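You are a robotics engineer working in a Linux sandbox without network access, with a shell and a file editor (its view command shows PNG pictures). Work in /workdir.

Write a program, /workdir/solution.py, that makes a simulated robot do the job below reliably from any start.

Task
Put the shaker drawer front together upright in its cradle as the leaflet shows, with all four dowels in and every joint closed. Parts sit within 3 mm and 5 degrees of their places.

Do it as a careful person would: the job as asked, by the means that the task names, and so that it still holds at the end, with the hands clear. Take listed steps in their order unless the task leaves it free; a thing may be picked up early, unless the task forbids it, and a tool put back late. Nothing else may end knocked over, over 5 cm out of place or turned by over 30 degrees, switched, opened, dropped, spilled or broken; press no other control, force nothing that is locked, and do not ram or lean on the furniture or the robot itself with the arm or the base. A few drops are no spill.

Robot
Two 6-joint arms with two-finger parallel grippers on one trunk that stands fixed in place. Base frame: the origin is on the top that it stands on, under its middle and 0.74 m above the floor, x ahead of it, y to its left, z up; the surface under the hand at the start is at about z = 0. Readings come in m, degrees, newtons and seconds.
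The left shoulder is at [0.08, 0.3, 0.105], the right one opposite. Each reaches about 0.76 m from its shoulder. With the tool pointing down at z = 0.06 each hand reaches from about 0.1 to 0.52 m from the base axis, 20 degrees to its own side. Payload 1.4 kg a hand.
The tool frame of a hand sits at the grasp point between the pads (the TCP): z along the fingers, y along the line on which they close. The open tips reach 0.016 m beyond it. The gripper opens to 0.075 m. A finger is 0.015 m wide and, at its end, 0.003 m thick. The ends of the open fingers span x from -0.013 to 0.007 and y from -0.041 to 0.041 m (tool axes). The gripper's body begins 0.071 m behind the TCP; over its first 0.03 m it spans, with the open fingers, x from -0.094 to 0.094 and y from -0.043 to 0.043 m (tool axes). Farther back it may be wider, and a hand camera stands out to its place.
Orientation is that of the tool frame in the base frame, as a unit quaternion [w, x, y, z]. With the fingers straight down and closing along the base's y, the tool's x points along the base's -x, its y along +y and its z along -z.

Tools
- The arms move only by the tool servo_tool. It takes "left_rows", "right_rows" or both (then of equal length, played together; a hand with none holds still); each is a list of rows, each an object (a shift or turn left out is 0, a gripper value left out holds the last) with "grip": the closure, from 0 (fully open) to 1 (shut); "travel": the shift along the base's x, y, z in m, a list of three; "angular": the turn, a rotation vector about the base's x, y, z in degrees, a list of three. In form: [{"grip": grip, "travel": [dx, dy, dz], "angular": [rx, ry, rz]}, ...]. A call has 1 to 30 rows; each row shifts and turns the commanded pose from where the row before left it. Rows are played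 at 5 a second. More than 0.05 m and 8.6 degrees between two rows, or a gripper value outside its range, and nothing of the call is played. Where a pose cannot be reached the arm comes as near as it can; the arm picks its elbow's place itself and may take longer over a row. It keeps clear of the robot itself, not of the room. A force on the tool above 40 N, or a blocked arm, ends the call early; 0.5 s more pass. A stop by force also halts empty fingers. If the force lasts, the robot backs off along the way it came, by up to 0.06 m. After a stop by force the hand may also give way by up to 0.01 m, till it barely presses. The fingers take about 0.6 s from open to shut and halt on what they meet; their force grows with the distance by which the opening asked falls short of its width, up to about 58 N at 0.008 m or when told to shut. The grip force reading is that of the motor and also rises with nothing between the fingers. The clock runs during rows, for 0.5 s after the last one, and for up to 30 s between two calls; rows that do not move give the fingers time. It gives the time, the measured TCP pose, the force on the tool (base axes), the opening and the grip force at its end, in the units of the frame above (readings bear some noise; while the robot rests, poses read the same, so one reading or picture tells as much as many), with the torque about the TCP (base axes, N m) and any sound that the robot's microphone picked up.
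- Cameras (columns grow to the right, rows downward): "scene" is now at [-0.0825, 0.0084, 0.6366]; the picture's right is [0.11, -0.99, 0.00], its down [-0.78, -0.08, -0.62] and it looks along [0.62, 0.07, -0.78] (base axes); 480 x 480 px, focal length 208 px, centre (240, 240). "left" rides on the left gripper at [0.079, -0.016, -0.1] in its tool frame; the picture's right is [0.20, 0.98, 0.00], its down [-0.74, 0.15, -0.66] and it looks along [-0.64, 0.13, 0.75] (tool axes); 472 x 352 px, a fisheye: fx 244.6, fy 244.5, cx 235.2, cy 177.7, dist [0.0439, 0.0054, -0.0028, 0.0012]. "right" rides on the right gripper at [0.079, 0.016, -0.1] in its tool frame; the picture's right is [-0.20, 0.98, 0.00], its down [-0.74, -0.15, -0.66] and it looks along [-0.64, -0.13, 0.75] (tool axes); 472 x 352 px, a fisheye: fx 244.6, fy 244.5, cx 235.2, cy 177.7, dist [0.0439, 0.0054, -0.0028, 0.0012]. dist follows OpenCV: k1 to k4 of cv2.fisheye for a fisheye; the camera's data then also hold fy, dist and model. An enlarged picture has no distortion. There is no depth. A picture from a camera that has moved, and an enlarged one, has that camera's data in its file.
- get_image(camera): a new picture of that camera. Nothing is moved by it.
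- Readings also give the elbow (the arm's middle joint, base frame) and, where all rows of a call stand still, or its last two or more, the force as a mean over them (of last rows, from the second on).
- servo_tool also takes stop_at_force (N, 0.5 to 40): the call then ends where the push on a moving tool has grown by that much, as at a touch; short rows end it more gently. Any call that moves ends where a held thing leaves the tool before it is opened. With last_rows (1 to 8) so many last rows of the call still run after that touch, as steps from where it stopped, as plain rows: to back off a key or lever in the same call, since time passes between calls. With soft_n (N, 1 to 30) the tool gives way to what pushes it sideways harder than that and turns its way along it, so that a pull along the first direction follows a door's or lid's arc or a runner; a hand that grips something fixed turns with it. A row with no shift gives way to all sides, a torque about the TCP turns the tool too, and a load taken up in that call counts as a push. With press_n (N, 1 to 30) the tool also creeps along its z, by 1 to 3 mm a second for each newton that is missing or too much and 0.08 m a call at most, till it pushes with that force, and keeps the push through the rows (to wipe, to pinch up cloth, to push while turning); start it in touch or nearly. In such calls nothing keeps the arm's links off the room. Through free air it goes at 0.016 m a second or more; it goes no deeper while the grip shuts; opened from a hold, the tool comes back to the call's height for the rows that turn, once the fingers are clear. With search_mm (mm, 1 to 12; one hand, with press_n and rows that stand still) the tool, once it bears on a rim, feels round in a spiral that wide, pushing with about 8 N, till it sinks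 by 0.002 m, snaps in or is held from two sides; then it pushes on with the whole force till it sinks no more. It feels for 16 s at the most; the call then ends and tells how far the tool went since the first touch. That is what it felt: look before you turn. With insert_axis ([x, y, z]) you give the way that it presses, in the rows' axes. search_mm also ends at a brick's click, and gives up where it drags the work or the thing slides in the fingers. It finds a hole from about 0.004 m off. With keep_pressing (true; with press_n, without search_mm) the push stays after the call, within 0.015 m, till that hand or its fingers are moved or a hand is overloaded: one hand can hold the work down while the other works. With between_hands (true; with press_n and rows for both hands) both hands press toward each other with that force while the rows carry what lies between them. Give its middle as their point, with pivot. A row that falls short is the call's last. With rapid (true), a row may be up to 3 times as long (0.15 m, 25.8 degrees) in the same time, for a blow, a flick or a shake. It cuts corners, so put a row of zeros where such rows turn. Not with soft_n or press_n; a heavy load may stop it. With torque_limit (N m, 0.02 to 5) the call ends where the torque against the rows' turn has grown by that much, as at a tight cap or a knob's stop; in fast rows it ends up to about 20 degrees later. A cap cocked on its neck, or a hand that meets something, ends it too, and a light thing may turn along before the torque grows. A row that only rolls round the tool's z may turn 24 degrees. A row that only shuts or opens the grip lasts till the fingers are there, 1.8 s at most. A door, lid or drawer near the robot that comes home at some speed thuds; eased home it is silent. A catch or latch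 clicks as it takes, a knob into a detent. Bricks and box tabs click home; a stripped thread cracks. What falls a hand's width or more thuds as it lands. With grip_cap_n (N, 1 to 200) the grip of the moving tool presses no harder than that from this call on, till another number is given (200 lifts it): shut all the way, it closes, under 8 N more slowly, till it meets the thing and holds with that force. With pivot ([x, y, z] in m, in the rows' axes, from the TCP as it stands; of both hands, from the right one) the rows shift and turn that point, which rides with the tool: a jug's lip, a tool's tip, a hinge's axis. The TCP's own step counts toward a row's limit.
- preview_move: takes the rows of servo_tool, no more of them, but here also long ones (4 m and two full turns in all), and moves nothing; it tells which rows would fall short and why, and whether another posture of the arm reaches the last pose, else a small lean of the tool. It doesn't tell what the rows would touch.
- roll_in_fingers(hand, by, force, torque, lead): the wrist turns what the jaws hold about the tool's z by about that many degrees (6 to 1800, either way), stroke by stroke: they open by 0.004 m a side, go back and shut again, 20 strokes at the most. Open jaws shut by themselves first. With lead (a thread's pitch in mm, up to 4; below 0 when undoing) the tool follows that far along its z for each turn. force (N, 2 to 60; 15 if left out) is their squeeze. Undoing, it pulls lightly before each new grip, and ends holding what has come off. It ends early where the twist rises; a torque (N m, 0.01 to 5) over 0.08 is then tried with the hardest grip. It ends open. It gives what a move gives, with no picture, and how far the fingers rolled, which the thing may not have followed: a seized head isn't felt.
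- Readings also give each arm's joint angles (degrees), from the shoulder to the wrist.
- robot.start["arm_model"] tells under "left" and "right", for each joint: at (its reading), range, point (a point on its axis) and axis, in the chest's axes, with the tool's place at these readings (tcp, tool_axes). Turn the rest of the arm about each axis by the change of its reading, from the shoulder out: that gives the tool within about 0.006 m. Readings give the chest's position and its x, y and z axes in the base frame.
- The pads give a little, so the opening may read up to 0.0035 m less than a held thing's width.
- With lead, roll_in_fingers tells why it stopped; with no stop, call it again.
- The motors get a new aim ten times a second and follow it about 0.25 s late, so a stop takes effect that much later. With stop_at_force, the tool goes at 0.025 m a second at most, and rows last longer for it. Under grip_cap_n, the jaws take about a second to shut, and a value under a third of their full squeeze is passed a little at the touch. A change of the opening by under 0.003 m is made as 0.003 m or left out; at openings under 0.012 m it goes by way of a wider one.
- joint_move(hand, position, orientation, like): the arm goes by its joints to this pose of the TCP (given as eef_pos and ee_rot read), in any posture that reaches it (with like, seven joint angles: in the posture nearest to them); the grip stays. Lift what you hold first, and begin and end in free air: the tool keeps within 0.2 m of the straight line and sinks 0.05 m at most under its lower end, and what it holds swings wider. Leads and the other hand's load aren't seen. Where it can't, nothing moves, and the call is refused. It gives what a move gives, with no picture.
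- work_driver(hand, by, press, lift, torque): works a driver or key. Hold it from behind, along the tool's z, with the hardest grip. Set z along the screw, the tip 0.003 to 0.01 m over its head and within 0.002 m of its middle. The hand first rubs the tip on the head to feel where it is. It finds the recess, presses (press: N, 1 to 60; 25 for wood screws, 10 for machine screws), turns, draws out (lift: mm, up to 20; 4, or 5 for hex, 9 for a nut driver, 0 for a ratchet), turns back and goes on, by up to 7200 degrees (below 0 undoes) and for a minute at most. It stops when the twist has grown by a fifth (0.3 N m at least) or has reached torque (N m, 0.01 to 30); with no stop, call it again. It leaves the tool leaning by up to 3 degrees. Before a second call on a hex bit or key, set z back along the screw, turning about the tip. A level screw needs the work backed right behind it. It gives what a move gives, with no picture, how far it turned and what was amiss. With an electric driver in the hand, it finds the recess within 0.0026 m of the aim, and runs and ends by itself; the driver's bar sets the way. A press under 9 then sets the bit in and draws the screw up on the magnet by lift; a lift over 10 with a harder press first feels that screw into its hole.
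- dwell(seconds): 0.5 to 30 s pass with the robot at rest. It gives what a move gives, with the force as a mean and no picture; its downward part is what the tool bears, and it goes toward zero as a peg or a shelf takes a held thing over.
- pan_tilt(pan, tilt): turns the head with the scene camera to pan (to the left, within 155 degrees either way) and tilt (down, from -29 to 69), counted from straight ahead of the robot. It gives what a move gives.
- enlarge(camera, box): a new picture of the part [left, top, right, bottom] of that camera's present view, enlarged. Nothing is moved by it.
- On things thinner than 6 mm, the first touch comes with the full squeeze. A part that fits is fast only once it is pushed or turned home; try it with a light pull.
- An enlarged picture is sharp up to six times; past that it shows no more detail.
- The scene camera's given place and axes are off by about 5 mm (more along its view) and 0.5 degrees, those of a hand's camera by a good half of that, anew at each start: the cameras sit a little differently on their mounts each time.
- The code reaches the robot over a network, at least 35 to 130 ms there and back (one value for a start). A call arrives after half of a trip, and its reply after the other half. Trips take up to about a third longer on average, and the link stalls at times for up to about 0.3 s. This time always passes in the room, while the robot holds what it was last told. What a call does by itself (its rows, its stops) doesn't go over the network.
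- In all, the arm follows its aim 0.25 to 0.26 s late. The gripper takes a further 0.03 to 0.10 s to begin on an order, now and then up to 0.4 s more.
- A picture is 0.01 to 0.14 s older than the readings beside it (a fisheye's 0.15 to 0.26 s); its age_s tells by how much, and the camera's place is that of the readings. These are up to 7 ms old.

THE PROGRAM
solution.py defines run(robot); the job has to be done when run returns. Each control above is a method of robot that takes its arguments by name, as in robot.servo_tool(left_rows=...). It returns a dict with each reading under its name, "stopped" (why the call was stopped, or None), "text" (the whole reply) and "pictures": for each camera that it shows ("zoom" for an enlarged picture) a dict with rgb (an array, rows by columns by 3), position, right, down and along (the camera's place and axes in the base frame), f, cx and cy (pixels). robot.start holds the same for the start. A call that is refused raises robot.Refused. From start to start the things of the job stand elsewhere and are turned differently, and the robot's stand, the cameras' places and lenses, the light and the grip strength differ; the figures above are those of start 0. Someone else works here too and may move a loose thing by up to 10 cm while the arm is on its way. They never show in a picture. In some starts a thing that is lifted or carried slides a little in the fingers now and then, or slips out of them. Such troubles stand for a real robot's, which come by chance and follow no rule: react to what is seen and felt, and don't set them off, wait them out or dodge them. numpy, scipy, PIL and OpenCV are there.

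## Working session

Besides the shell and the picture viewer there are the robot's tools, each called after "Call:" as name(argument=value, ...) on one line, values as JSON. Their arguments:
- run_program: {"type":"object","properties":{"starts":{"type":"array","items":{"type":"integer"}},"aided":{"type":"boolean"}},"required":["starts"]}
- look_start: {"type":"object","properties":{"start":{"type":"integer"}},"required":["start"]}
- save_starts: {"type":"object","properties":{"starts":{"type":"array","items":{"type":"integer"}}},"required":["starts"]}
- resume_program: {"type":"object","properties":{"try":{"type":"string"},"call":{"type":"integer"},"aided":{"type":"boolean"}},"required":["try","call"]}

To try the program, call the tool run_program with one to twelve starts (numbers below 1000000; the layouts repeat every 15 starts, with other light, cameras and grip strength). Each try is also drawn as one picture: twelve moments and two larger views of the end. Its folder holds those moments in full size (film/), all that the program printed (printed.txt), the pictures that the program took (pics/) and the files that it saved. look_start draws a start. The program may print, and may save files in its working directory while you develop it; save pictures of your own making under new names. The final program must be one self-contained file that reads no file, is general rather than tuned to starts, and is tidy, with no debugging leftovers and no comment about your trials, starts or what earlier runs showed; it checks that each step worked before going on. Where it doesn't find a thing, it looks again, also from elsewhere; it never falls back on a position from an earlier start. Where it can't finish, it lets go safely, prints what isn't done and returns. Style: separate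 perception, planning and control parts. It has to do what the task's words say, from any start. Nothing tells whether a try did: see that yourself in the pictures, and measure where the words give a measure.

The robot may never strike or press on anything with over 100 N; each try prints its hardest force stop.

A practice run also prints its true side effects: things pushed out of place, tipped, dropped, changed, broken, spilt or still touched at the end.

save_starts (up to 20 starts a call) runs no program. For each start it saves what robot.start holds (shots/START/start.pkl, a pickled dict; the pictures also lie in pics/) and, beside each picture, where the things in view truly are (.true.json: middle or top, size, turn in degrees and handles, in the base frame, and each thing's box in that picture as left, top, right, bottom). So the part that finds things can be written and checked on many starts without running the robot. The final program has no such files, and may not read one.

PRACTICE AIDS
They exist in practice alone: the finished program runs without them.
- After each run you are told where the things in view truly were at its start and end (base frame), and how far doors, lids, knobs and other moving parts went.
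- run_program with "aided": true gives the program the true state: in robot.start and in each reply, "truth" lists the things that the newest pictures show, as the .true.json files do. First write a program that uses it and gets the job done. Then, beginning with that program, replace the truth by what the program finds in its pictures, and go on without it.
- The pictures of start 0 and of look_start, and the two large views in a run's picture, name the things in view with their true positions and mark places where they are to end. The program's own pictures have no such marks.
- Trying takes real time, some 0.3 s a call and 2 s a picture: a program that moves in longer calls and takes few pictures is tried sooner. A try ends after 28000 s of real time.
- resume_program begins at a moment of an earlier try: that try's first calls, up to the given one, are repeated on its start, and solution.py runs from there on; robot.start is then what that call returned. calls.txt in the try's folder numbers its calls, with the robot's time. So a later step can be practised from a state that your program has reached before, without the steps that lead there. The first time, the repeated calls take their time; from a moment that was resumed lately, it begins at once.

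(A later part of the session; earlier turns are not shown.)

```bash
cd /workdir && cat src/c_search.py src/d_world.py
```

```text
from b_edges import *
# ======================================================================================
# Perception: searching the table for things whose place is not known
# ======================================================================================

WORK_AREA = np.array([[-0.3, -1.1], [0.95, 1.1]])
TINT_SPREAD = np.array([0.04, 0.05, 0.06], np.float32)


def grid_over(area, spacing):
    xs, ys = (np.arange(low, high, spacing) for low, high in area.T)
    return np.stack(np.meshgrid(xs, ys, indexing="ij"), -1)


class TableMap:
    """How likely each pixel of an overview is to show each material, and how far the table reaches."""

    def __init__(self, picture):
        self.picture = picture
        tints = tint_of(cv2.GaussianBlur(picture.rgb.astype(np.float32), (0, 0), 1.0))
        grid = grid_over(WORK_AREA, 0.01)
        grid = np.dstack([grid, np.zeros(grid.shape[:2])])
        samples = self._lookup(tints, grid[(grid[..., 0] > 0.1) & (np.abs(grid[..., 1]) < 0.5)], np.nan)
        tints -= np.median(samples[samples[:, 0] < np.nanpercentile(samples[:, 0], 20) + 0.06], axis=0)
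        distances = np.array([np.min([(((tints - tint) / TINT_SPREAD) ** 2).sum(-1) for tint in pair], axis=0)
                              for pair in TINT_TABLE[:ROOM].astype(np.float32)])
        distances[TABLE] *= 0.4
        likelihood = np.exp(-0.5 * (distances - distances.min(0)))
        self.maps = dict(zip(MATERIALS, likelihood / likelihood.sum(0)))
        self.maps["panel"] = self.maps["paper"] = self.maps["panel"] + self.maps["paper"]
        patches, _ = ndimage.label(ndimage.binary_opening(self.at("table", grid) > 0.5, np.ones((3, 3))))
        top = grid[(patches > 0) & (np.bincount(patches.ravel())[patches] > 60)][:, :2]
        self.table = np.percentile(top, (0.5, 99.5), axis=0) + [[-0.01], [0.01]]

    def _lookup(self, image, points, outside):
        pixels = self.picture.project(points)
        inside = self.picture.contains(pixels)
        columns, rows = np.moveaxis(np.where(inside[..., None], pixels, 0).astype(int), -1, 0)
        values = image[rows, columns]
        values[~inside] = outside
        return values

    def at(self, material, points):
        return self._lookup(self.maps[material], points, 0.0)

    def explain(self, shape, T):
        """Takes the pixels of a known thing out of the search."""
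        outline = cv2.convexHull((self.picture.project(transform(T, shape.corners)) - 0.5).round().astype(np.int32))
        for material, likelihood in self.maps.items():
            if material != "table":
                cv2.fillConvexPoly(likelihood, outline, 0.0)

    def merits(self, shape, attitude, places):
        """How well the box around a shape matches the picture at each (x, y, yaw), from 0 to 1."""
        middle, half = (shape.low + shape.high) / 2, (shape.high - shape.low) / 2
        signs, faces, lengths = [], [], []
        for axis, a, b in itertools.product(range(3), SIDES, SIDES):
            count = 1 + int(half[axis] / 0.035)
            for along in (np.arange(count) + 0.5) / count * 2 - 1:
                signs.append(np.roll([along, a, b], axis))
                faces.append(((axis + 1) % 3 + 3 * (a > 0), (axis + 2) % 3 + 3 * (b > 0)))
                lengths.append(half[axis] / count)
        signs, faces = np.array(signs), np.array(faces)
        yaws = about(2, places[:, 2])
        R = yaws @ attitude[:3, :3]
        centres = yaws @ transform(attitude, middle) + places * [1, 1, 0]
        eye = np.einsum("nji,nj->ni", R, self.picture.frame.T[:3, 3] - centres)
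        facing = np.c_[eye < -half, eye > half]
        weights = (facing[:, faces[:, 0]] != facing[:, faces[:, 1]]) * lengths

        def seen(material, points):
            return self.at(material, centres[:, None] + points @ R.transpose(0, 2, 1))

        inner, outer = signs * np.maximum(half - 4 * MM, 0.3 * half), signs * (half + 6 * MM)
        rim = seen(shape.material, inner) * (1 - seen(shape.material, outer)) * (0.4 + 0.6 * seen("table", outer))
        filled = seen(shape.material, inner[::3] * 0.5).mean(1)
        return 0.8 * (rim * weights).sum(1) / weights.sum(1) + 0.2 * filled

    def find(self, shape, attitude, contents=(), yaws=(-math.pi, 0.0)):
        """The best pose on the table, and its merit, for a shape that rests in the given attitude.

        `contents` lists what stands in it, as shapes with their poses in the shape's axes."""
        def merits_of(places):
            own = np.concatenate([self.merits(shape, attitude, chunk)
                                  for chunk in np.array_split(places, len(places) // 4000 + 1)])
            best = np.argsort(-own)[:3000]
            if contents:
                held = np.mean([self.merits(part, attitude @ at, places[best]) for part, at in contents], axis=0)
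                return places[best], np.sqrt(own[best] * held)
            return places[best], own[best]

        size = np.linalg.norm(shape.high - shape.low)
        spacing, turn_step = np.clip(size / 25, 3 * MM, 12 * MM), min(0.025 / size, 15 * DEG)
        grid = grid_over(self.table + [[0.03], [-0.03]], spacing).reshape(-1, 2)
        middle = np.c_[grid, np.full(len(grid), transform(attitude, (shape.low + shape.high) / 2)[2])]
        likely = sum(self.at(material, middle) for material in {shape.material, *(p.material for p, _ in contents)})
        grid = grid[likely > 0.4]
        if not len(grid):
            return attitude, 0.0
        places, merits = merits_of(np.vstack([np.c_[grid, np.full(len(grid), yaw)]
                                              for yaw in np.arange(*yaws, turn_step)]))
        steps = np.array(list(itertools.product((-1, 0, 1), repeat=3))) * (spacing, spacing, turn_step)
        for scale in (0.5, 0.3, 0.15):
            places, merits = merits_of((places[np.argsort(-merits)[:25], None] + scale * steps).reshape(-1, 3))
        return flat_pose(*places[merits.argmax()]) @ attitude, merits.max()
from c_search import *
# ======================================================================================
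# Perception: what is known of where everything is
# ======================================================================================

HALF_X, HALF_Y, HALF_Z = turn(x=math.pi), turn(y=math.pi), turn(z=math.pi)
LEANING = shift(z=0.132) @ turn(x=-30 * DEG)
CONTENTS = {STILE_HOLDER: [("stile", STILE, shift(-0.085, 0, 0.064)), ("muntin", MUNTIN, shift(0, 0, 0.064)),
                           ("stile", STILE, shift(0.085, 0, 0.064) @ HALF_Z)],
            PANEL_HOLDER: [("panel", PANEL, shift(0, e * 0.042, 0.0604)) for e in SIDES],
            DOWEL_HOLDER: [("dowel", DOWEL, shift(x * MM, 0, 0.025)) for x in (-60, -20, 20, 60)]}
LOOK_ALIKES = {RAIL: (HALF_X,), STILE: (HALF_Z,)}  # turns that move nothing but the groove
WELL_SEEN = 0.5  # share of an outline that is found where a thing is truly there


class Unfinished(Exception):
    """The job cannot go on."""


class Placement(Frame):
    """A frame with the belief of how it stands on a base frame or, without one, in the world.

    `slack` is the uncertainty that comes on top from one look to the next, and `doubt` is how far the
    frame may be off when the pictures speak against the belief. Both are given in the frame's own axes."""

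    def __init__(self, relative, covariance, slack, base=None, doubt=np.zeros((6, 6))):
        self.relative, self.covariance, self.slack, self.base, self.doubt = relative, covariance, slack, base, doubt
        self.predict()

    def ride(self):
        self.T = self.relative if self.base is None else self.base.T @ self.relative

    def predict(self):
        if self.base is not None:
            self.base.predict()
        self.ride()
        return self.T

    def tie(self):
        return Tie(self, self.covariance + self.slack, self.base, self.relative)

    def learn(self, fit):
        self.relative = self.T if self.base is None else inverse(self.base.T) @ self.T
        self.covariance = fit.covariance(self, self.base)

    def move_to(self, relative):
        self.relative, self.covariance = relative, self.covariance + 0.1 * self.doubt
        self.ride()

    def redefine(self, change):
        """Puts the frame at `change` in its former axes, as for a turn that leaves a part looking the same."""
        self.relative = self.relative @ change
        self.covariance, self.slack, self.doubt = seen_from(change, self.covariance, self.slack, self.doubt)
        self.ride()


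def seen_from(T, *covariances):
    """Covariances of a frame, put into the axes of a frame that rides on it at T."""
    return [carried(T) @ covariance @ carried(T).T for covariance in covariances]


class ToolPlacement(Placement):
    """Where a tool truly is for given joint readings: a Kalman filter over the errors of the arm.

    Its state is an offset and a give under load for each joint, a shift of the arm's foot, and a
    further error of each joint that changes as the arm moves."""

    STEADY = np.r_[np.array([1.2, 1.2, 1.2, 2, 2, 2]) * DEG, np.array([0, 0.15, 0.2, 0.8, 0.8, 0.8]) * DEG,
                   np.array([7, 7, 3]) * MM]
    USUAL_GIVE = 0.07 * DEG  # of shoulder and elbow, for each N m
    WANDER = np.array([0.25, 0.25, 0.3, 0.5, 0.5, 0.5]) * DEG

    def __init__(self, chain, q):
        self.nominal, self.chain, self.q, self.base = chain, copy.copy(chain), q, None
        self.state, self.errors = np.zeros(21), np.diag(np.r_[self.STEADY, self.WANDER] ** 2)
        self.state[7:9], self.push = self.USUAL_GIVE, 0.0
        self.predict()

    def _mixing(self, q):
        load = self.chain.weight_torques(q) + self.chain.force_torques(q, self.push * UP)
        return np.hstack([np.eye(6), np.diag(load), np.zeros((6, 3)), np.eye(6)])

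    def joint_errors(self, q):
        return self._mixing(q) @ self.state

    def pose_at(self, q):
        return self.chain.forward(q + self.joint_errors(q))

    def readings_for(self, posture):
        """The joint readings at which the arm truly has this posture."""
        return posture - self.joint_errors(posture - self.joint_errors(posture))

    def moved_to(self, q):
        kept = np.r_[np.ones(15), np.full(6, math.exp(-np.linalg.norm(q - self.q) / (60 * DEG)))]
        self.state, self.q = self.state * kept, q
        self.errors = self.errors * np.outer(kept, kept) + np.diag(np.r_[self.STEADY, self.WANDER] ** 2 * (1 - kept ** 2))
        self.loosen(0.15)

    def loosen(self, share):
        """Allows for a change in the arm that its readings do not show, as from a load or a push."""
        now = np.diag(self.errors)[15:]
        self.errors[15:, 15:] += np.diag((share * self.WANDER) ** 2 * np.maximum(1 - now / (2 * self.WANDER) ** 2, 0))

    def predict(self):
        self.T = self.pose_at(self.q)
        return self.T

    def _slope(self):
        H = self.chain.jacobian(self.q + self.joint_errors(self.q)) @ self._mixing(self.q)
        H[:3, 12:15] = self.T[:3, :3].T
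        return H

    def tie(self):
        H = self._slope()
        return Tie(self, H @ self.errors @ H.T + spread(0.05, 0.02), None, self.pose_at(self.q))

    def learn(self, fit):
        H = self._slope()
        expected = H @ self.errors @ H.T + spread(0.05, 0.02)
        gain = self.errors @ H.T @ np.linalg.inv(expected)
        for _ in range(2):
            self.state = self.state + gain @ step_between(self.pose_at(self.q), self.T)
            self.chain.base = self.nominal.base + self.state[12:15]
        self.errors = self.errors - gain @ (expected - fit.covariance(self)) @ gain.T
        off = self.joint_errors(self.q)
        self.chain.low, self.chain.high = self.nominal.low + np.maximum(off, 0), self.nominal.high + np.minimum(off, 0)


class Thing(Body):
    """A body of the job. `support` is the thing or arm that it rests in, or None for the table."""

    def __init__(self, name, shape):
        super().__init__(name, shape, None)
        self.support, self.slot, self.home, self.is_doubted = None, None, None, False

    def stand(self, T, shifts=10.0, turns=5.0):
        covariance, slack, doubt = seen_from(pose(T[:3, :3]), spread((shifts, shifts, 0.2), (0.2, 0.2, turns)),
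                                             spread((0.2, 0.2, 0), (0, 0, 0.05)), spread((8, 8, 0), (0, 0, 4)))
        self.frame, self.support, self.home = Placement(T, covariance, slack, None, doubt), None, T

    def rest_in(self, holder, relative, shifts=(0.7, 0.5, 0.3), turns=(1.5, 1.0, 1.0)):
        self.frame = Placement(relative, spread(shifts, turns), spread(0.1, 0.15), holder.frame, spread((2, 2, 5), 2.5))
        self.support = holder

    def ride_on(self, arm):
        """The fingers centre a part and square it up. It can still slide along their pads and turn between them."""
        relative = inverse(arm.T) @ self.T
        closing = relative[1, :3]
        squared = closing * [1, 1, 0] if self.shape is DOWEL else closing * (np.abs(closing) == np.abs(closing).max())
        relative = pose(rotation(np.cross(relative[:3, :3] @ unit(squared), [0, 1, 0]))) @ relative
        relative[1, 3] = 0.0
        covariance, slack, doubt = seen_from(relative, spread((1.2, 0.3, 1.2), (0.5, 2, 0.5)),
                                             spread((0.2, 0.04, 0.2), (0.08, 0.3, 0.08)),
                                             spread((7, 0.1, 8), (0.2, 6, 0.2)))
        self.frame, self.support = Placement(relative, covariance, slack, arm.tool, doubt), arm


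class World:
    """The things of the job."""

    def __init__(self):
        self.leaflet, self.cradle = Thing("leaflet", LEAFLET), Thing("cradle", CRADLE)
        self.holders = [Thing(name, shape) for name, shape in (
            ("stile holder", STILE_HOLDER), ("panel holder", PANEL_HOLDER), ("dowel holder", DOWEL_HOLDER))]
        self.parts = [Thing("rail", RAIL) for _ in range(2)]
        for holder in self.holders:
            for name, shape, _ in CONTENTS[holder.shape]:
                self.parts.append(Thing(name, shape))
                self.parts[-1].support = holder
        self.table, self.table_top = None, None

    def set_table(self, bounds):
        self.table = bounds
        self.table_top = Body("table", Shape([box(*bounds.T / MM, (-20, 0), "table")]), Frame(np.eye(4)))

    def things(self):
        """The things whose place is known, each with its pose brought up to date."""
        known = [t for t in [self.leaflet, self.cradle] + self.holders + self.parts if t.frame is not None]
        for thing in known:
            thing.frame.predict()
        return known

    def contents(self, holder):
        return [part for part in self.parts if part.support is holder]


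class Sighting:
    """Brings the beliefs into line with pictures that were all taken while nothing moved."""

    def __init__(self, world, robot_bodies, pictures):
        self.things, self.pictures, self.last = world.things(), list(pictures), None
        self.scene = self.things + robot_bodies + [world.table_top]
        for picture in self.pictures:
            picture.frame.predict()

    def fit(self, bodies, reaches):
        views = [(picture, [body for body in bodies if shows(picture, body)]) for picture in self.pictures]
        frames = [picture.frame for picture in self.pictures] + [body.frame for _, shown in views for body in shown]
        for frame in frames:
            if frame.base is not None and frame.base not in frames:
                frames.append(frame.base)
        self.last = Fit(views, self.scene, [frame.tie() for frame in dict.fromkeys(frames)]).run(reaches)
        for thing in self.things:
            if thing.frame not in frames:
                thing.frame.ride()

    def doubtful(self):
        """The things that the pictures should show clearly, and do not show where the last fit has them."""
        supports = [(thing, *self.last.support(thing)) for thing in self.things]
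        return [thing for thing, share, count in supports if count >= 12 and share < WELL_SEEN]

    def try_poses(self, thing, poses, looseness, margin, reaches=(6, 3, 2)):
        """Moves the thing to the best of these poses, each refined by a fit, if the pictures bear that one
        out better by `margin` than the pose that the thing is believed to have. Tells whether they did."""
        frame, results = thing.frame, []
        frame.ride()
        for T, extra in [(frame.T, 0.0)] + [(T, looseness) for T in poses]:
            frame.T = T
            tie = Tie(frame, frame.covariance + frame.slack + extra, frame.base)
            fit = Fit([(picture, [thing]) for picture in self.pictures], self.scene, [tie]).run(reaches)
            results.append((fit.evidence(), tie.actual()))
        evidence, relative = max(results[1:], key=lambda result: result[0])
        is_better = evidence > results[0][0] + margin + 0.05 * abs(evidence)
        if is_better:
            frame.relative, frame.covariance = relative, frame.covariance + looseness
        frame.ride()
        return is_better

    def search_near(self, thing):
        """Looks for a thing all around its believed pose, in ever closer samples. Tells whether it had moved."""
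        frame, random = thing.frame, np.random.default_rng(0)
        frame.ride()
        outlines = [o for o in (Outline(picture, thing, self.scene, 10.0) for picture in self.pictures) if len(o.points)]
        if not outlines:
            return False
        steps = np.zeros((1, 6))
        for scale, count in ((1.0, 1500), (0.3, 600), (0.1, 300)):
            offsets = scale * random.multivariate_normal(np.zeros(6), frame.doubt, count)
            steps = np.vstack([steps, steps[random.integers(len(steps), size=count)] + offsets])
            poses = np.tile(np.eye(4), (len(steps), 1, 1))
            poses[:, :3, :3], poses[:, :3, 3] = Rotation.from_rotvec(steps[:, 3:]).as_matrix(), steps[:, :3]
            oddness = (steps @ np.linalg.pinv(frame.doubt) * steps).sum(1)
            best = np.argsort(0.5 * oddness - sum(outline.merits(frame.T @ poses) for outline in outlines))[:12]
            steps, poses = steps[best], frame.T @ poses[best]
        return self.try_poses(thing, poses[::5], 0.1 * frame.doubt, 8)

    def settle(self, extra_bodies=()):
        """Searches for the things that do not fit, leaves out those that still do not, and learns from the rest."""
        bodies = self.things + list(extra_bodies)
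        suspects = self.doubtful()
        if suspects:
            self.fit([body for body in bodies if body not in suspects], (4, 2))
            for thing in suspects:
                if self.search_near(thing):
                    for other in self.things:
                        if other.support is thing:
                            other.frame.ride()
            self.fit(bodies, (4, 3, 2))
            suspects = self.doubtful()
        for thing in self.things:
            if self.last.support(thing)[1] >= 12:
                thing.is_doubted = thing in suspects
        if suspects:
            self.fit([body for body in bodies if body not in suspects], (3, 2))
        self.accept()

    def accept(self):
        for frame in self.last.frames:
            frame.learn(self.last)


def shows(picture, body):
    """Whether a body lies in a picture, at least in part, and large enough to be measured."""
    local = transform(inverse(picture.frame.T) @ body.T, body.shape.skin(0.03))
    pixels = picture.pixels(local[local[:, 2] > 0.02])
    return picture.contains(pixels).sum() > 0 and np.ptp(pixels, axis=0).max() > 14
```

```bash
cd /workdir && sed -n 1,125p src/b_edges.py
```

```text
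from a_geometry import *
# ======================================================================================
# Perception: pictures, and fitting the drawings to the edges in them
# ======================================================================================

# A tint is log red/green, log blue/green and, with little weight, log brightness. These are the
# tints of each material's upright and level faces, less that of the table.
TINTS = {"table": ((0.0, 0.0, -0.08), (0.0, 0.0, 0.0)),
         "wood": ((0.28, -0.17, 0.0), (0.21, -0.05, 0.12)),
         "brown": ((0.38, -0.18, -0.14), (0.38, -0.13, -0.03)),
         "dowel": ((0.51, -0.37, -0.06), (0.38, -0.18, 0.08)),
         "panel": ((0.18, 0.06, -0.04), (0.17, 0.06, 0.05)),
         "paper": ((0.16, 0.06, 0.06), (0.16, 0.06, 0.11)),
         "robot": ((0.17, 0.08, -0.2), (0.17, 0.08, -0.15)),
         "room": ((0.17, 0.06, 0.03), (0.17, 0.06, 0.03))}
MATERIALS = list(TINTS)
TINT_TABLE = np.array(list(TINTS.values()))
CLEAR_CUT = 0.09  # the least change of tint by which an edge is known from a shadow
TABLE, ROBOT, ROOM = (MATERIALS.index(name) for name in ("table", "robot", "room"))


class Frame:
    """A pose that a fit may change."""

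    def __init__(self, T):
        self.T = np.array(T)


class Body:
    """A shape that rides on a frame."""

    def __init__(self, name, shape, frame, offset=None):
        self.name, self.shape, self.frame = name, shape, frame
        self.offset = np.eye(4) if offset is None else offset

    @property
    def T(self):
        return self.frame.T @ self.offset


class Picture:
    """An image with its lens model; `frame` is the pose of the camera that took it."""

    def __init__(self, data, frame=None):
        self.rgb = np.asarray(data["rgb"])
        self.height, self.width = self.rgb.shape[:2]
        self.focal = np.array([data["f"], data.get("fy", data["f"])], float)
        self.fisheye = np.array(data["dist"], float) if data.get("model") == "fisheye" else None
        self.centre = np.array([data["cx"], data["cy"]], float)
        axes = np.array([data["right"], data["down"], data["along"]], float).T
        self.given = pose(Rotation.from_matrix(axes).as_matrix(), data["position"])
        self.frame = frame or Frame(self.given)
        self._smoothed = {}

    def _bend(self, angle):
        return angle * np.polyval(np.r_[self.fisheye[::-1], 1.0], angle ** 2)

    def pixels(self, local):
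        """Pixel coordinates of points in the camera's own axes."""
        if self.fisheye is None:
            return self.centre + self.focal * local[..., :2] / np.maximum(local[..., 2:], 1e-4)
        across = np.maximum(np.linalg.norm(local[..., :2], axis=-1, keepdims=True), 1e-9)
        return self.centre + self.focal * local[..., :2] / across * self._bend(np.arctan2(across, local[..., 2:]))

    def project(self, points):
        return self.pixels(transform(inverse(self.frame.T), points))

    def rays(self, pixels):
        """Unit directions, in the world's axes, that the pixels look along."""
        xy = (pixels - self.centre) / self.focal
        if self.fisheye is None:
            local = unit(np.c_[xy, np.ones(len(xy))])
        else:
            bent = np.maximum(np.linalg.norm(xy, axis=1, keepdims=True), 1e-9)
            angle = bent.copy()
            for _ in range(6):
                angle *= bent / self._bend(angle)
            local = np.c_[xy / bent * np.sin(angle), np.cos(angle)]
        return local @ self.frame.T[:3, :3].T

    def contains(self, pixels, border=0.0):
        return np.all((pixels > border) & (pixels < np.array([self.width, self.height]) - border), axis=-1)

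    def colours(self, pixels, blur=0.7):
        """Smoothed colour at the pixels (any leading shape)."""
        if blur not in self._smoothed:
            self._smoothed[blur] = cv2.GaussianBlur(self.rgb.astype(np.float32), (0, 0), blur)
        at = (pixels - 0.5).astype(np.float32)
        at = at.reshape(len(at), -1, 2)
        found = cv2.remap(self._smoothed[blur], at[..., 0], at[..., 1], cv2.INTER_CUBIC,
                          borderMode=cv2.BORDER_REPLICATE)
        return np.maximum(found, 0).reshape(pixels.shape[:-1] + (3,))


def tint_of(colours):
    logs = np.log(colours + 6.0)
    return np.stack([logs[..., 0] - logs[..., 1], logs[..., 2] - logs[..., 1], 0.2 * logs[..., 1]], -1)


def cast(origin, directions, bodies):
    """What each ray meets first: distance, material, surface normal and index of the body."""
    count = len(directions)
    distance, material, owner = np.full(count, 9.0), np.full(count, ROOM), np.full(count, -1)
    normal = np.tile(UP, (count, 1))
    for index, body in enumerate(bodies):
        T = body.T
        start, along = transform(inverse(T), origin), directions @ T[:3, :3]
        for solid in body.shape.solids:
            to_centre = solid.centre - start
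            near = np.flatnonzero(to_centre @ to_centre - (along @ to_centre) ** 2 < solid.radius ** 2)
            if not len(near):
                continue
            slope = along[near] @ solid.planes[:, :3].T
            slope[np.abs(slope) < 1e-12] = 1e-12
            reach = -(solid.planes[:, :3] @ start + solid.planes[:, 3]) / slope
            entering = np.where(slope < 0, reach, -np.inf)
            face, enter = entering.argmax(1), entering.max(1)
            hit = (enter < np.where(slope > 0, reach, np.inf).min(1)) & (enter > 0) & (enter < distance[near])
            rays = near[hit]
            distance[rays], material[rays], owner[rays] = enter[hit], MATERIALS.index(solid.material), index
            normal[rays] = solid.planes[face[hit], :3] @ T[:3, :3].T
    return distance, material, normal, owner


class Outline:
```

```bash
cd /workdir && cat src/e_space.py src/f_plans.py
```

```text
from d_world import *
# ======================================================================================
# Planning: free space and paths through it
# ======================================================================================

PARKED = np.radians([0, -35, 95, 15, 0, 0])
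LINKS = [Shape([box((-r, r), (-r, r), (-r, length + r), "robot")]) for r, length in ((42, 264), (38, 252), (45, 74))]
ARM_FOOT = Shape([box((-48, 48), (-48, 48), (0, 140), "robot"), box((-40, 40), (-100, 100), (0, 8), "robot")])
POLE = Shape([box((-25, 25), (-25, 25), (0, 700), "robot"), box((-50, 50), (-50, 50), (0, 60), "robot")])
STALK = Shape([box((-15, 70), (-22, 22), (-140, -112), "robot"), box((62, 96), (-32, 32), (-120, -83), "robot")])
NOTICED = 0.04  # clearances beyond this are all alike


def gripper_bodies(frame, opening, offset):
    """The gripper as bodies on a frame; `offset` is the tool's pose in that frame."""
    return [Body("finger", FINGERS[side], frame, offset @ shift(y=side * opening / 2)) for side in SIDES] + [
        Body("palm", PALM, frame, offset)]


def link_bodies(chain, q):
    """The links of an arm between its foot and its gripper."""
    pitches = (q[1], q[1] + q[2] - chain.elbow_kink, q[1:4].sum())
    return [Body("link", shape, Frame(pose(about(2, q[0]) @ about(1, pitch), place)))
            for shape, pitch, place in zip(LINKS, pitches, chain.joints_at(q))]


def tool_spheres(opening, camera):
    """Centres and radii of spheres that cover the gripper, in the tool's axes."""
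    fingers = np.vstack([FINGERS[side].skin(0.012) + [0, side * opening / 2, 0] for side in SIDES])
    palm = np.array(list(itertools.product((-75, -40, -5), (-28, 0, 28), (-85,)))) * MM
    motor = np.array([(-44, 0, z) for z in (-115, -145)]) * MM
    stalk = np.linspace(motor[1], camera, 6)[2:-1]
    groups = ((fingers, np.clip(-0.08 * fingers[:, 2], 1 * MM, 4 * MM)), (palm, 0.026), (motor, 0.038),
              (stalk, 0.013), (camera[None], 0.022))
    return np.vstack([g for g, _ in groups]), np.concatenate([np.broadcast_to(r, len(g)) for g, r in groups])


class Obstacles:
    """Bodies as sets of boxes, and perhaps the table, for telling how far spheres are from them."""

    def __init__(self, bodies, table=None):
        self.table, self.bodies = table, []
        for body in bodies:
            corners = transform(body.T, body.shape.corners)
            boxes = [(s.centre, s.half) for s in body.shape.solids]
            self.bodies.append((corners.min(0), corners.max(0), inverse(body.T), *map(np.array, zip(*boxes))))

    def gaps(self, centres, radii):
        """The least gap for each row of spheres."""
        gaps = np.full(centres.shape[:2], NOTICED)
        if self.table is not None:
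            beyond = np.maximum(self.table[0, 1] - centres[..., 1], centres[..., 1] - self.table[1, 1])
            gaps = np.minimum(gaps, np.minimum(centres[..., 2], 0.08 - beyond) - radii)
        flat, reach = centres.reshape(-1, 3), np.broadcast_to(radii, gaps.shape).reshape(-1)
        low, high, gaps = flat - (reach + NOTICED)[:, None], flat + (reach + NOTICED)[:, None], gaps.reshape(-1)
        lowest, highest = low.min(0), high.max(0)
        for body_low, body_high, to_body, middles, halves in self.bodies:
            if (lowest < body_high).all() and (highest > body_low).all():
                near = np.flatnonzero((low < body_high).all(1) & (high > body_low).all(1))
                out = np.abs(transform(to_body, flat[near])[:, None] - middles) - halves
                distance = np.linalg.norm(np.maximum(out, 0), axis=2) + np.minimum(out.max(2), 0)
                gaps[near] = np.minimum(gaps[near], distance.min(1) - reach[near])
        return gaps.reshape(centres.shape[:2]).min(1)


class Space:
    """Tells how clear one arm, with its gripper and load, is of the things around it."""

    def __init__(self, chain, spheres, obstacles):
        self.chain, self.obstacles = chain, obstacles
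        self.centres, self.radii = spheres

    def clearance(self, q):
        """The least gap in each of the postures q."""
        tool, joints = placed(self.chain.forward(q), self.centres), self.chain.joints_at(q)
        share = np.linspace(0, 1, 7)[:, None]
        arm = np.concatenate([joints[:, i, None] * (1 - share) + joints[:, i + 1, None] * share for i in (0, 1)], 1)
        outward = (about(2, q[:, 0]) @ about(1, q[:, 1:4].sum(1)))[:, :, 0]
        wrist = np.stack([joints[:, 3], joints[:, 3] - 0.06 * outward], 1)
        foot = np.broadcast_to(self.chain.base * np.array([[1, 1, 0.3], [1, 1, 0.8]]), (len(q), 2, 3))
        own = np.concatenate([foot, arm[:, :11]], 1)
        squares = (tool ** 2).sum(2)[:, :, None] + (own ** 2).sum(2)[:, None] - 2 * tool @ own.transpose(0, 2, 1)
        to_own = (np.sqrt(np.maximum(squares.min(2), 0)) - self.radii).min(1) - 0.048
        return np.minimum.reduce([to_own, self.obstacles.gaps(tool, self.radii),
                                  self.obstacles.gaps(np.concatenate([arm[:, 3:], wrist], 1), 0.045)])


def joint_line(a, b, step=2 * DEG):
    return np.linspace(a, b, 2 + int(np.abs(b - a).max() / step))


class PathFinder:
    """Joint paths that keep a wide berth, except near their ends, where less may be all there is."""

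    def __init__(self, space, start, goal, berth):
        self.space, self.chain, self.ends, self.berth = space, space.chain, np.array([start, goal]), berth
        self.end_gaps = np.minimum(space.clearance(self.ends), berth) - 3 * MM
        self.end_margins = np.minimum(self.chain.margin(self.ends), 2 * DEG) - 0.5 * DEG
        self.random = np.random.default_rng(0)

    def is_free(self, a, b):
        q = joint_line(a, b)
        away = np.abs(q[:, None] - self.ends).max(2)
        if (self.chain.margin(q) < self.end_margins.min()).any():
            return False
        wrists = self.chain.joints_at(q)[:, 3] - self.chain.base
        if (wrists[:, 0] * np.cos(q[:, 0]) + wrists[:, 1] * np.sin(q[:, 0]) < 0.06).any():
            return False
        needed = np.minimum((self.end_gaps + 0.05 * away).min(1), self.berth)
        return all((self.space.clearance(q[part]) >= needed[part]).all()
                   for part in (slice(2, None, 4), slice(None)) if len(q[part]))

    def find(self, tries=400):
        """Grows a tree of postures from either end until they meet. None if they do not."""
        start, goal = self.ends
        if self.is_free(start, goal):
            return [start, goal]
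        for via in self._raised_routes():
            route = [start, *via, goal]
            if all(self.is_free(a, b) for a, b in zip(route, route[1:])):
                return self._shortened(route)
        trees = [[(end, None)] for end in self.ends]
        for attempt in range(tries):
            near = self.ends[attempt % 2] + self.random.normal(0, 0.1 + 0.5 * self.random.random(), 6)
            tip = self._grow(trees[attempt % 2], np.clip(near, self.chain.low, self.chain.high), 25 * DEG)
            joined = tip and self._grow(trees[1 - attempt % 2], tip[0], math.inf)
            if joined:
                first, second = (tip, joined) if attempt % 2 == 0 else (joined, tip)
                return self._shortened(self._branch(first)[::-1] + self._branch(second)[1:])
        return None

    def _raised_routes(self):
        for lift in (10, 20, 35):
            yield [np.clip(q + np.radians([0, -lift, 0, 0, 0, 0]), self.chain.low, self.chain.high) for q in self.ends]

    def _grow(self, tree, toward, stride):
        parent = min(tree, key=lambda node: np.linalg.norm(node[0] - toward))
        q = parent[0] + (toward - parent[0]) * min(1.0, stride / max(np.abs(toward - parent[0]).max(), 1e-9))
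        if not self.is_free(parent[0], q):
            return None
        tree.append((q, parent))
        return tree[-1]

    @staticmethod
    def _branch(node):
        postures = []
        while node:
            postures.append(node[0])
            node = node[1]
        return postures

    def _shortened(self, route):
        kept = [0]
        while kept[-1] < len(route) - 1:
            kept.append(next(i for i in range(len(route) - 1, kept[-1], -1)
                             if i == kept[-1] + 1 or self.is_free(route[kept[-1]], route[i])))
        return [route[i] for i in kept]
from e_space import *
# ======================================================================================
# Planning: the places of the parts
# ======================================================================================

LOOSE_FIT, TIGHT_FIT = (3.0, 7.0, 12.0, 18.0), (13.0, 19.0, 26.0, 33.0)  # the pushes to try, in N


def about_point(point, T):
    return pose(None, point) @ T @ pose(None, -point)


class Gate:
    """A place where a part on its way down has to enter what takes it, from no more than `play` mm off.

    `aims` lists each slot whose part takes it (None for the cradle) with the x and z of the mouth, in mm.
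    The part gets there `height` mm above its seat, `aside` mm along x and tilted by `tilt` degrees about y.
    With a `pivot`, it comes down by turning about a point that many mm along x from the mouth."""

    def __init__(self, aims, height, play, aside=0.0, tilt=0.0, pivot=math.inf, depth=5.0):
        self.takers = [slot for slot, _, _ in aims]
        self.points = np.array([(x, 0, CRADLE_FLOOR + z) for _, x, z in aims]) * MM
        self.height, self.play, self.aside, self.depth = height * MM, play * MM, aside * MM, depth * MM
        self.tilt, self.pivot = tilt * DEG, pivot * MM

    def offset(self, above):
        """What takes the part from its seat to where its tips are this high over the mouths, in the cradle's axes."""
        tilted = about_point(self.points[0], turn(y=self.tilt + above / self.pivot))
        return shift(z=above) @ tilted @ shift(self.aside, 0, self.height)

    def mouths(self, cradle):
        """Where the mouths truly are."""
        return np.array([transform(slot.assembly() if slot else cradle.T, point)
                         for slot, point in zip(self.takers, self.points)])

    def axes(self, cradle, bed):
        """The cradle's axes, moved in the level to fit the true mouths and the bottom rail `bed`."""
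        found = transform(inverse(cradle.T), self.mouths(cradle))
        span = found[-1] - found[0] if len(found) > 1 else (inverse(cradle.T) @ bed.assembly())[:3, 0]
        return cradle.T @ flat_pose(*found.mean(0)[:2], math.atan2(span[1], span[0])) @ shift(*-self.points.mean(0)[:2])


class Slot:
    """The place of one part, in the cradle's axes, and the gates through which it has to be aimed on its way.

    The part is clear of everything `clear` mm above the first gate. The last gate, or else `footing`,
    tells where its seat truly is."""

    def __init__(self, name, shape, x, z, gates, clear=0.0, pushes=LOOSE_FIT, attitude=np.eye(4), footing=None):
        self.name, self.shape, self.gates, self.clear, self.pushes = name, shape, gates, clear * MM, pushes
        self.footing = footing or gates[-1]
        self.nominal = shift(x * MM, 0, (CRADLE_FLOOR + z) * MM) @ attitude
        self.part, self.is_done = None, False

    def assembly(self):
        """The cradle's axes as the part that sits here carries them."""
        return self.part.T @ inverse(self.nominal)


def panel_gates(e, muntin, stile):
    """A panel goes in one corner at a time: first into the muntin's groove, then into the stile's."""
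    return [Gate([(muntin, e * 11, 140)], 99, 0.6, aside=e * 1.5, tilt=-e * 7.5, depth=7),
            Gate([(stile, e * 149, 140)], 99, 0.6, tilt=-e * 3.0, pivot=-e * 137)]


def assembly_steps():
    """The slots in the order of the leaflet."""
    names = {-1: "first", 1: "second"}
    bed = Slot("bottom rail", RAIL, 0, 25, [Gate([(None, e * 180, 22) for e in SIDES], 22, 2.5)])
    lower = {e: Slot(f"{names[e]} lower dowel", DOWEL, e * 165, 50, [Gate([(bed, e * 165, 50)], 19, 1.5)], 0, TIGHT_FIT)
             for e in SIDES}
    stiles = {e: Slot(f"{names[e]} stile", STILE, e * 165, 95, [Gate([(lower[e], e * 165, 69)], 19, 1.5)], 8,
                      attitude=HALF_Z if e > 0 else np.eye(4)) for e in SIDES}
    muntin = Slot("muntin", MUNTIN, 0, 95, [Gate([(bed, 0, 50)], 8, 1.2)])
    panels = [Slot(f"{names[e]} panel", PANEL, e * 80, 94.05, panel_gates(e, muntin, stiles[e]), 8,
                   footing=Gate([(bed, e * 80, 50)], 9, 0.6)) for e in SIDES]
    upper = {e: Slot(f"{names[e]} upper dowel", DOWEL, e * 165, 140, [Gate([(stiles[e], e * 165, 140)], 19, 1.5)], 8,
                     TIGHT_FIT) for e in SIDES}
    top = Slot("top rail", RAIL, 0, 165, [Gate([(upper[e], e * 165, 159) for e in SIDES], 19, 1.5)], attitude=HALF_X)
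    return [bed, *lower.values(), *stiles.values(), muntin, *panels, *upper.values(), top]


# ======================================================================================
# Planning: grasps
# ======================================================================================

FLIPS = np.array([np.eye(4), HALF_X, HALF_Y, HALF_Z])
SYMMETRIES = {RAIL: FLIPS[[0, 3]], STILE: FLIPS[:2], MUNTIN: FLIPS, PANEL: FLIPS,
              DOWEL: np.array([turn(z=a * DEG) @ flip for flip in FLIPS[:2] for a in range(0, 360, 10)])}
FULL_OPENING = 75 * MM
FINGER_ROOM = 16 * MM  # by which the fingers open wider than what they take
PICK_LIFT = 26 * MM
BACK_OFF = 70 * MM  # of a hand from a part that the other hand holds
STIFFNESS = np.array([80.0, 80.0, 80.0, 10.0, 10.0, 10.0])  # of the joints, in N m a radian


class Grasp:
    """A pose of the tool on a part, the width that it holds, and how unwelcome it is."""

    def __init__(self, T, width, cost=0.0):
        self.T, self.width, self.cost = T, width, cost

    def on(self, flip):
        """The same grasp on the part turned over in a way that leaves it looking the same."""
        return Grasp(flip @ self.T, self.width, self.cost)


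def pinches(attitude, points, width, tilts, set_back=(0,), cost=0.0):
    """Grasps from above that close along y, at points (x, z) of the part turned into this attitude."""
    return [Grasp(attitude @ shift(x * MM, 0, z * MM) @ turn(y=math.pi - tilt * DEG) @ shift(z=-back * MM), width * MM,
                  cost + (x / 60) ** 2 + min(((tilt - 15) / 30) ** 2, 2.0 + (tilt - 15) / 60) + 0.4 * back)
            for (x, z), tilt, back in itertools.product(points, range(*tilts, 5), set_back)]


def grasps_of(shape):
    quarter, upright = turn(z=math.pi / 2), np.eye(4)
    along_rail = range(-100, 101, 20)
    if shape is RAIL:
        grasps = [g for flip in FLIPS[:2] for g in pinches(flip, [(x, 6) for x in along_rail], 19, (-20, 70))]
        grasps += [g for e in SIDES for g in pinches(turn(x=e * math.pi / 2), [(x, 4) for x in along_rail[1::2]], 50,
                                                     (-10, 45), cost=3.0)]
    elif shape is STILE:
        grasps = [g for flip in FLIPS[[0, 3]] for g in pinches(flip @ quarter, [(0, 30)], 50, (-20, 135), (0, 4))
                  + pinches(flip, [(0, 30)], 19, (-20, 135), cost=0.5)]
    elif shape is MUNTIN:
        grasps = (pinches(quarter, [(0, 30)], 40, (-20, 135), (0, 4))
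                  + pinches(upright, [(0, 30)], 19, (-20, 135), cost=0.5))
    elif shape is PANEL:
        grasps = pinches(upright, list(itertools.product(range(-56, 57, 14), (42, 30, 18, 6))), 5.8, (-30, 115))
    else:
        grasps = pinches(upright, [(0, 15.5)], 9.5, (-20, 135), (0, 7))
    centres, radii = tool_spheres(0.0, np.array([0.079, 0.0, -0.1]))
    behind = radii > 0.01
    gaps = Obstacles([Body("part", shape, Frame(np.eye(4)))]).gaps(
        placed(np.array([g.T for g in grasps]), centres[behind]), radii[behind])
    return [grasp for grasp, gap in zip(grasps, gaps) if gap > 4 * MM]


GRASPS = {shape: grasps_of(shape) for shape in SYMMETRIES}


def strain(margins, gaps=NOTICED):
    """How unwelcome postures are that come this near to the joints' limits and to other things."""
    cost = (np.maximum(14 * DEG - margins, 0) / (6 * DEG)) ** 2 + (np.maximum(12 * MM - gaps, 0) / (8 * MM)) ** 2
    return np.where((margins > 2 * DEG) & (gaps > 1 * MM), cost, np.inf)


def reach_costs(chain, camera, obstacles, shape, poses, grasps):
    """For each grasp: the least strain of holding the part in all these poses, and the turn of the part, among
    those that leave it looking the same, for which that holds. Without obstacles, only the joints count."""
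    flips = SYMMETRIES[shape]
    q = chain.solve(np.array(poses)[:, None, None] @ flips[:, None] @ np.array([grasp.T for grasp in grasps]))
    margins = chain.margin(q).min(0)
    gaps, widths = np.full(margins.shape, NOTICED), np.array([grasp.width for grasp in grasps])
    for width in set(widths) if obstacles else ():
        chosen = (margins > 2 * DEG) & (widths == width)
        if chosen.any():
            space = Space(chain, tool_spheres(width + FINGER_ROOM, camera), obstacles)
            gaps[chosen] = np.min([space.clearance(postures[chosen]) for postures in q], axis=0)
    costs = strain(margins, gaps) + 0.1 * (q[0, ..., 4] ** 2 + q[0, ..., 5] ** 2)
    return costs.min(0), flips[costs.argmin(0)]


def eased(chain, T, room=0.5 * DEG):
    """The tool pose T, leaned out from the shoulder as far as the joints need it."""
    out = unit((T[:3, 3] - chain.base) * [1, 1, 0])
    poses = np.array([about_point(T[:3, 3], pose(rotation(np.cross(out, UP) * a * DEG))) @ T for a in range(0, 60, 2)])
    return poses[np.argmax(np.minimum(chain.margin(chain.solve(poses)), room))]
```

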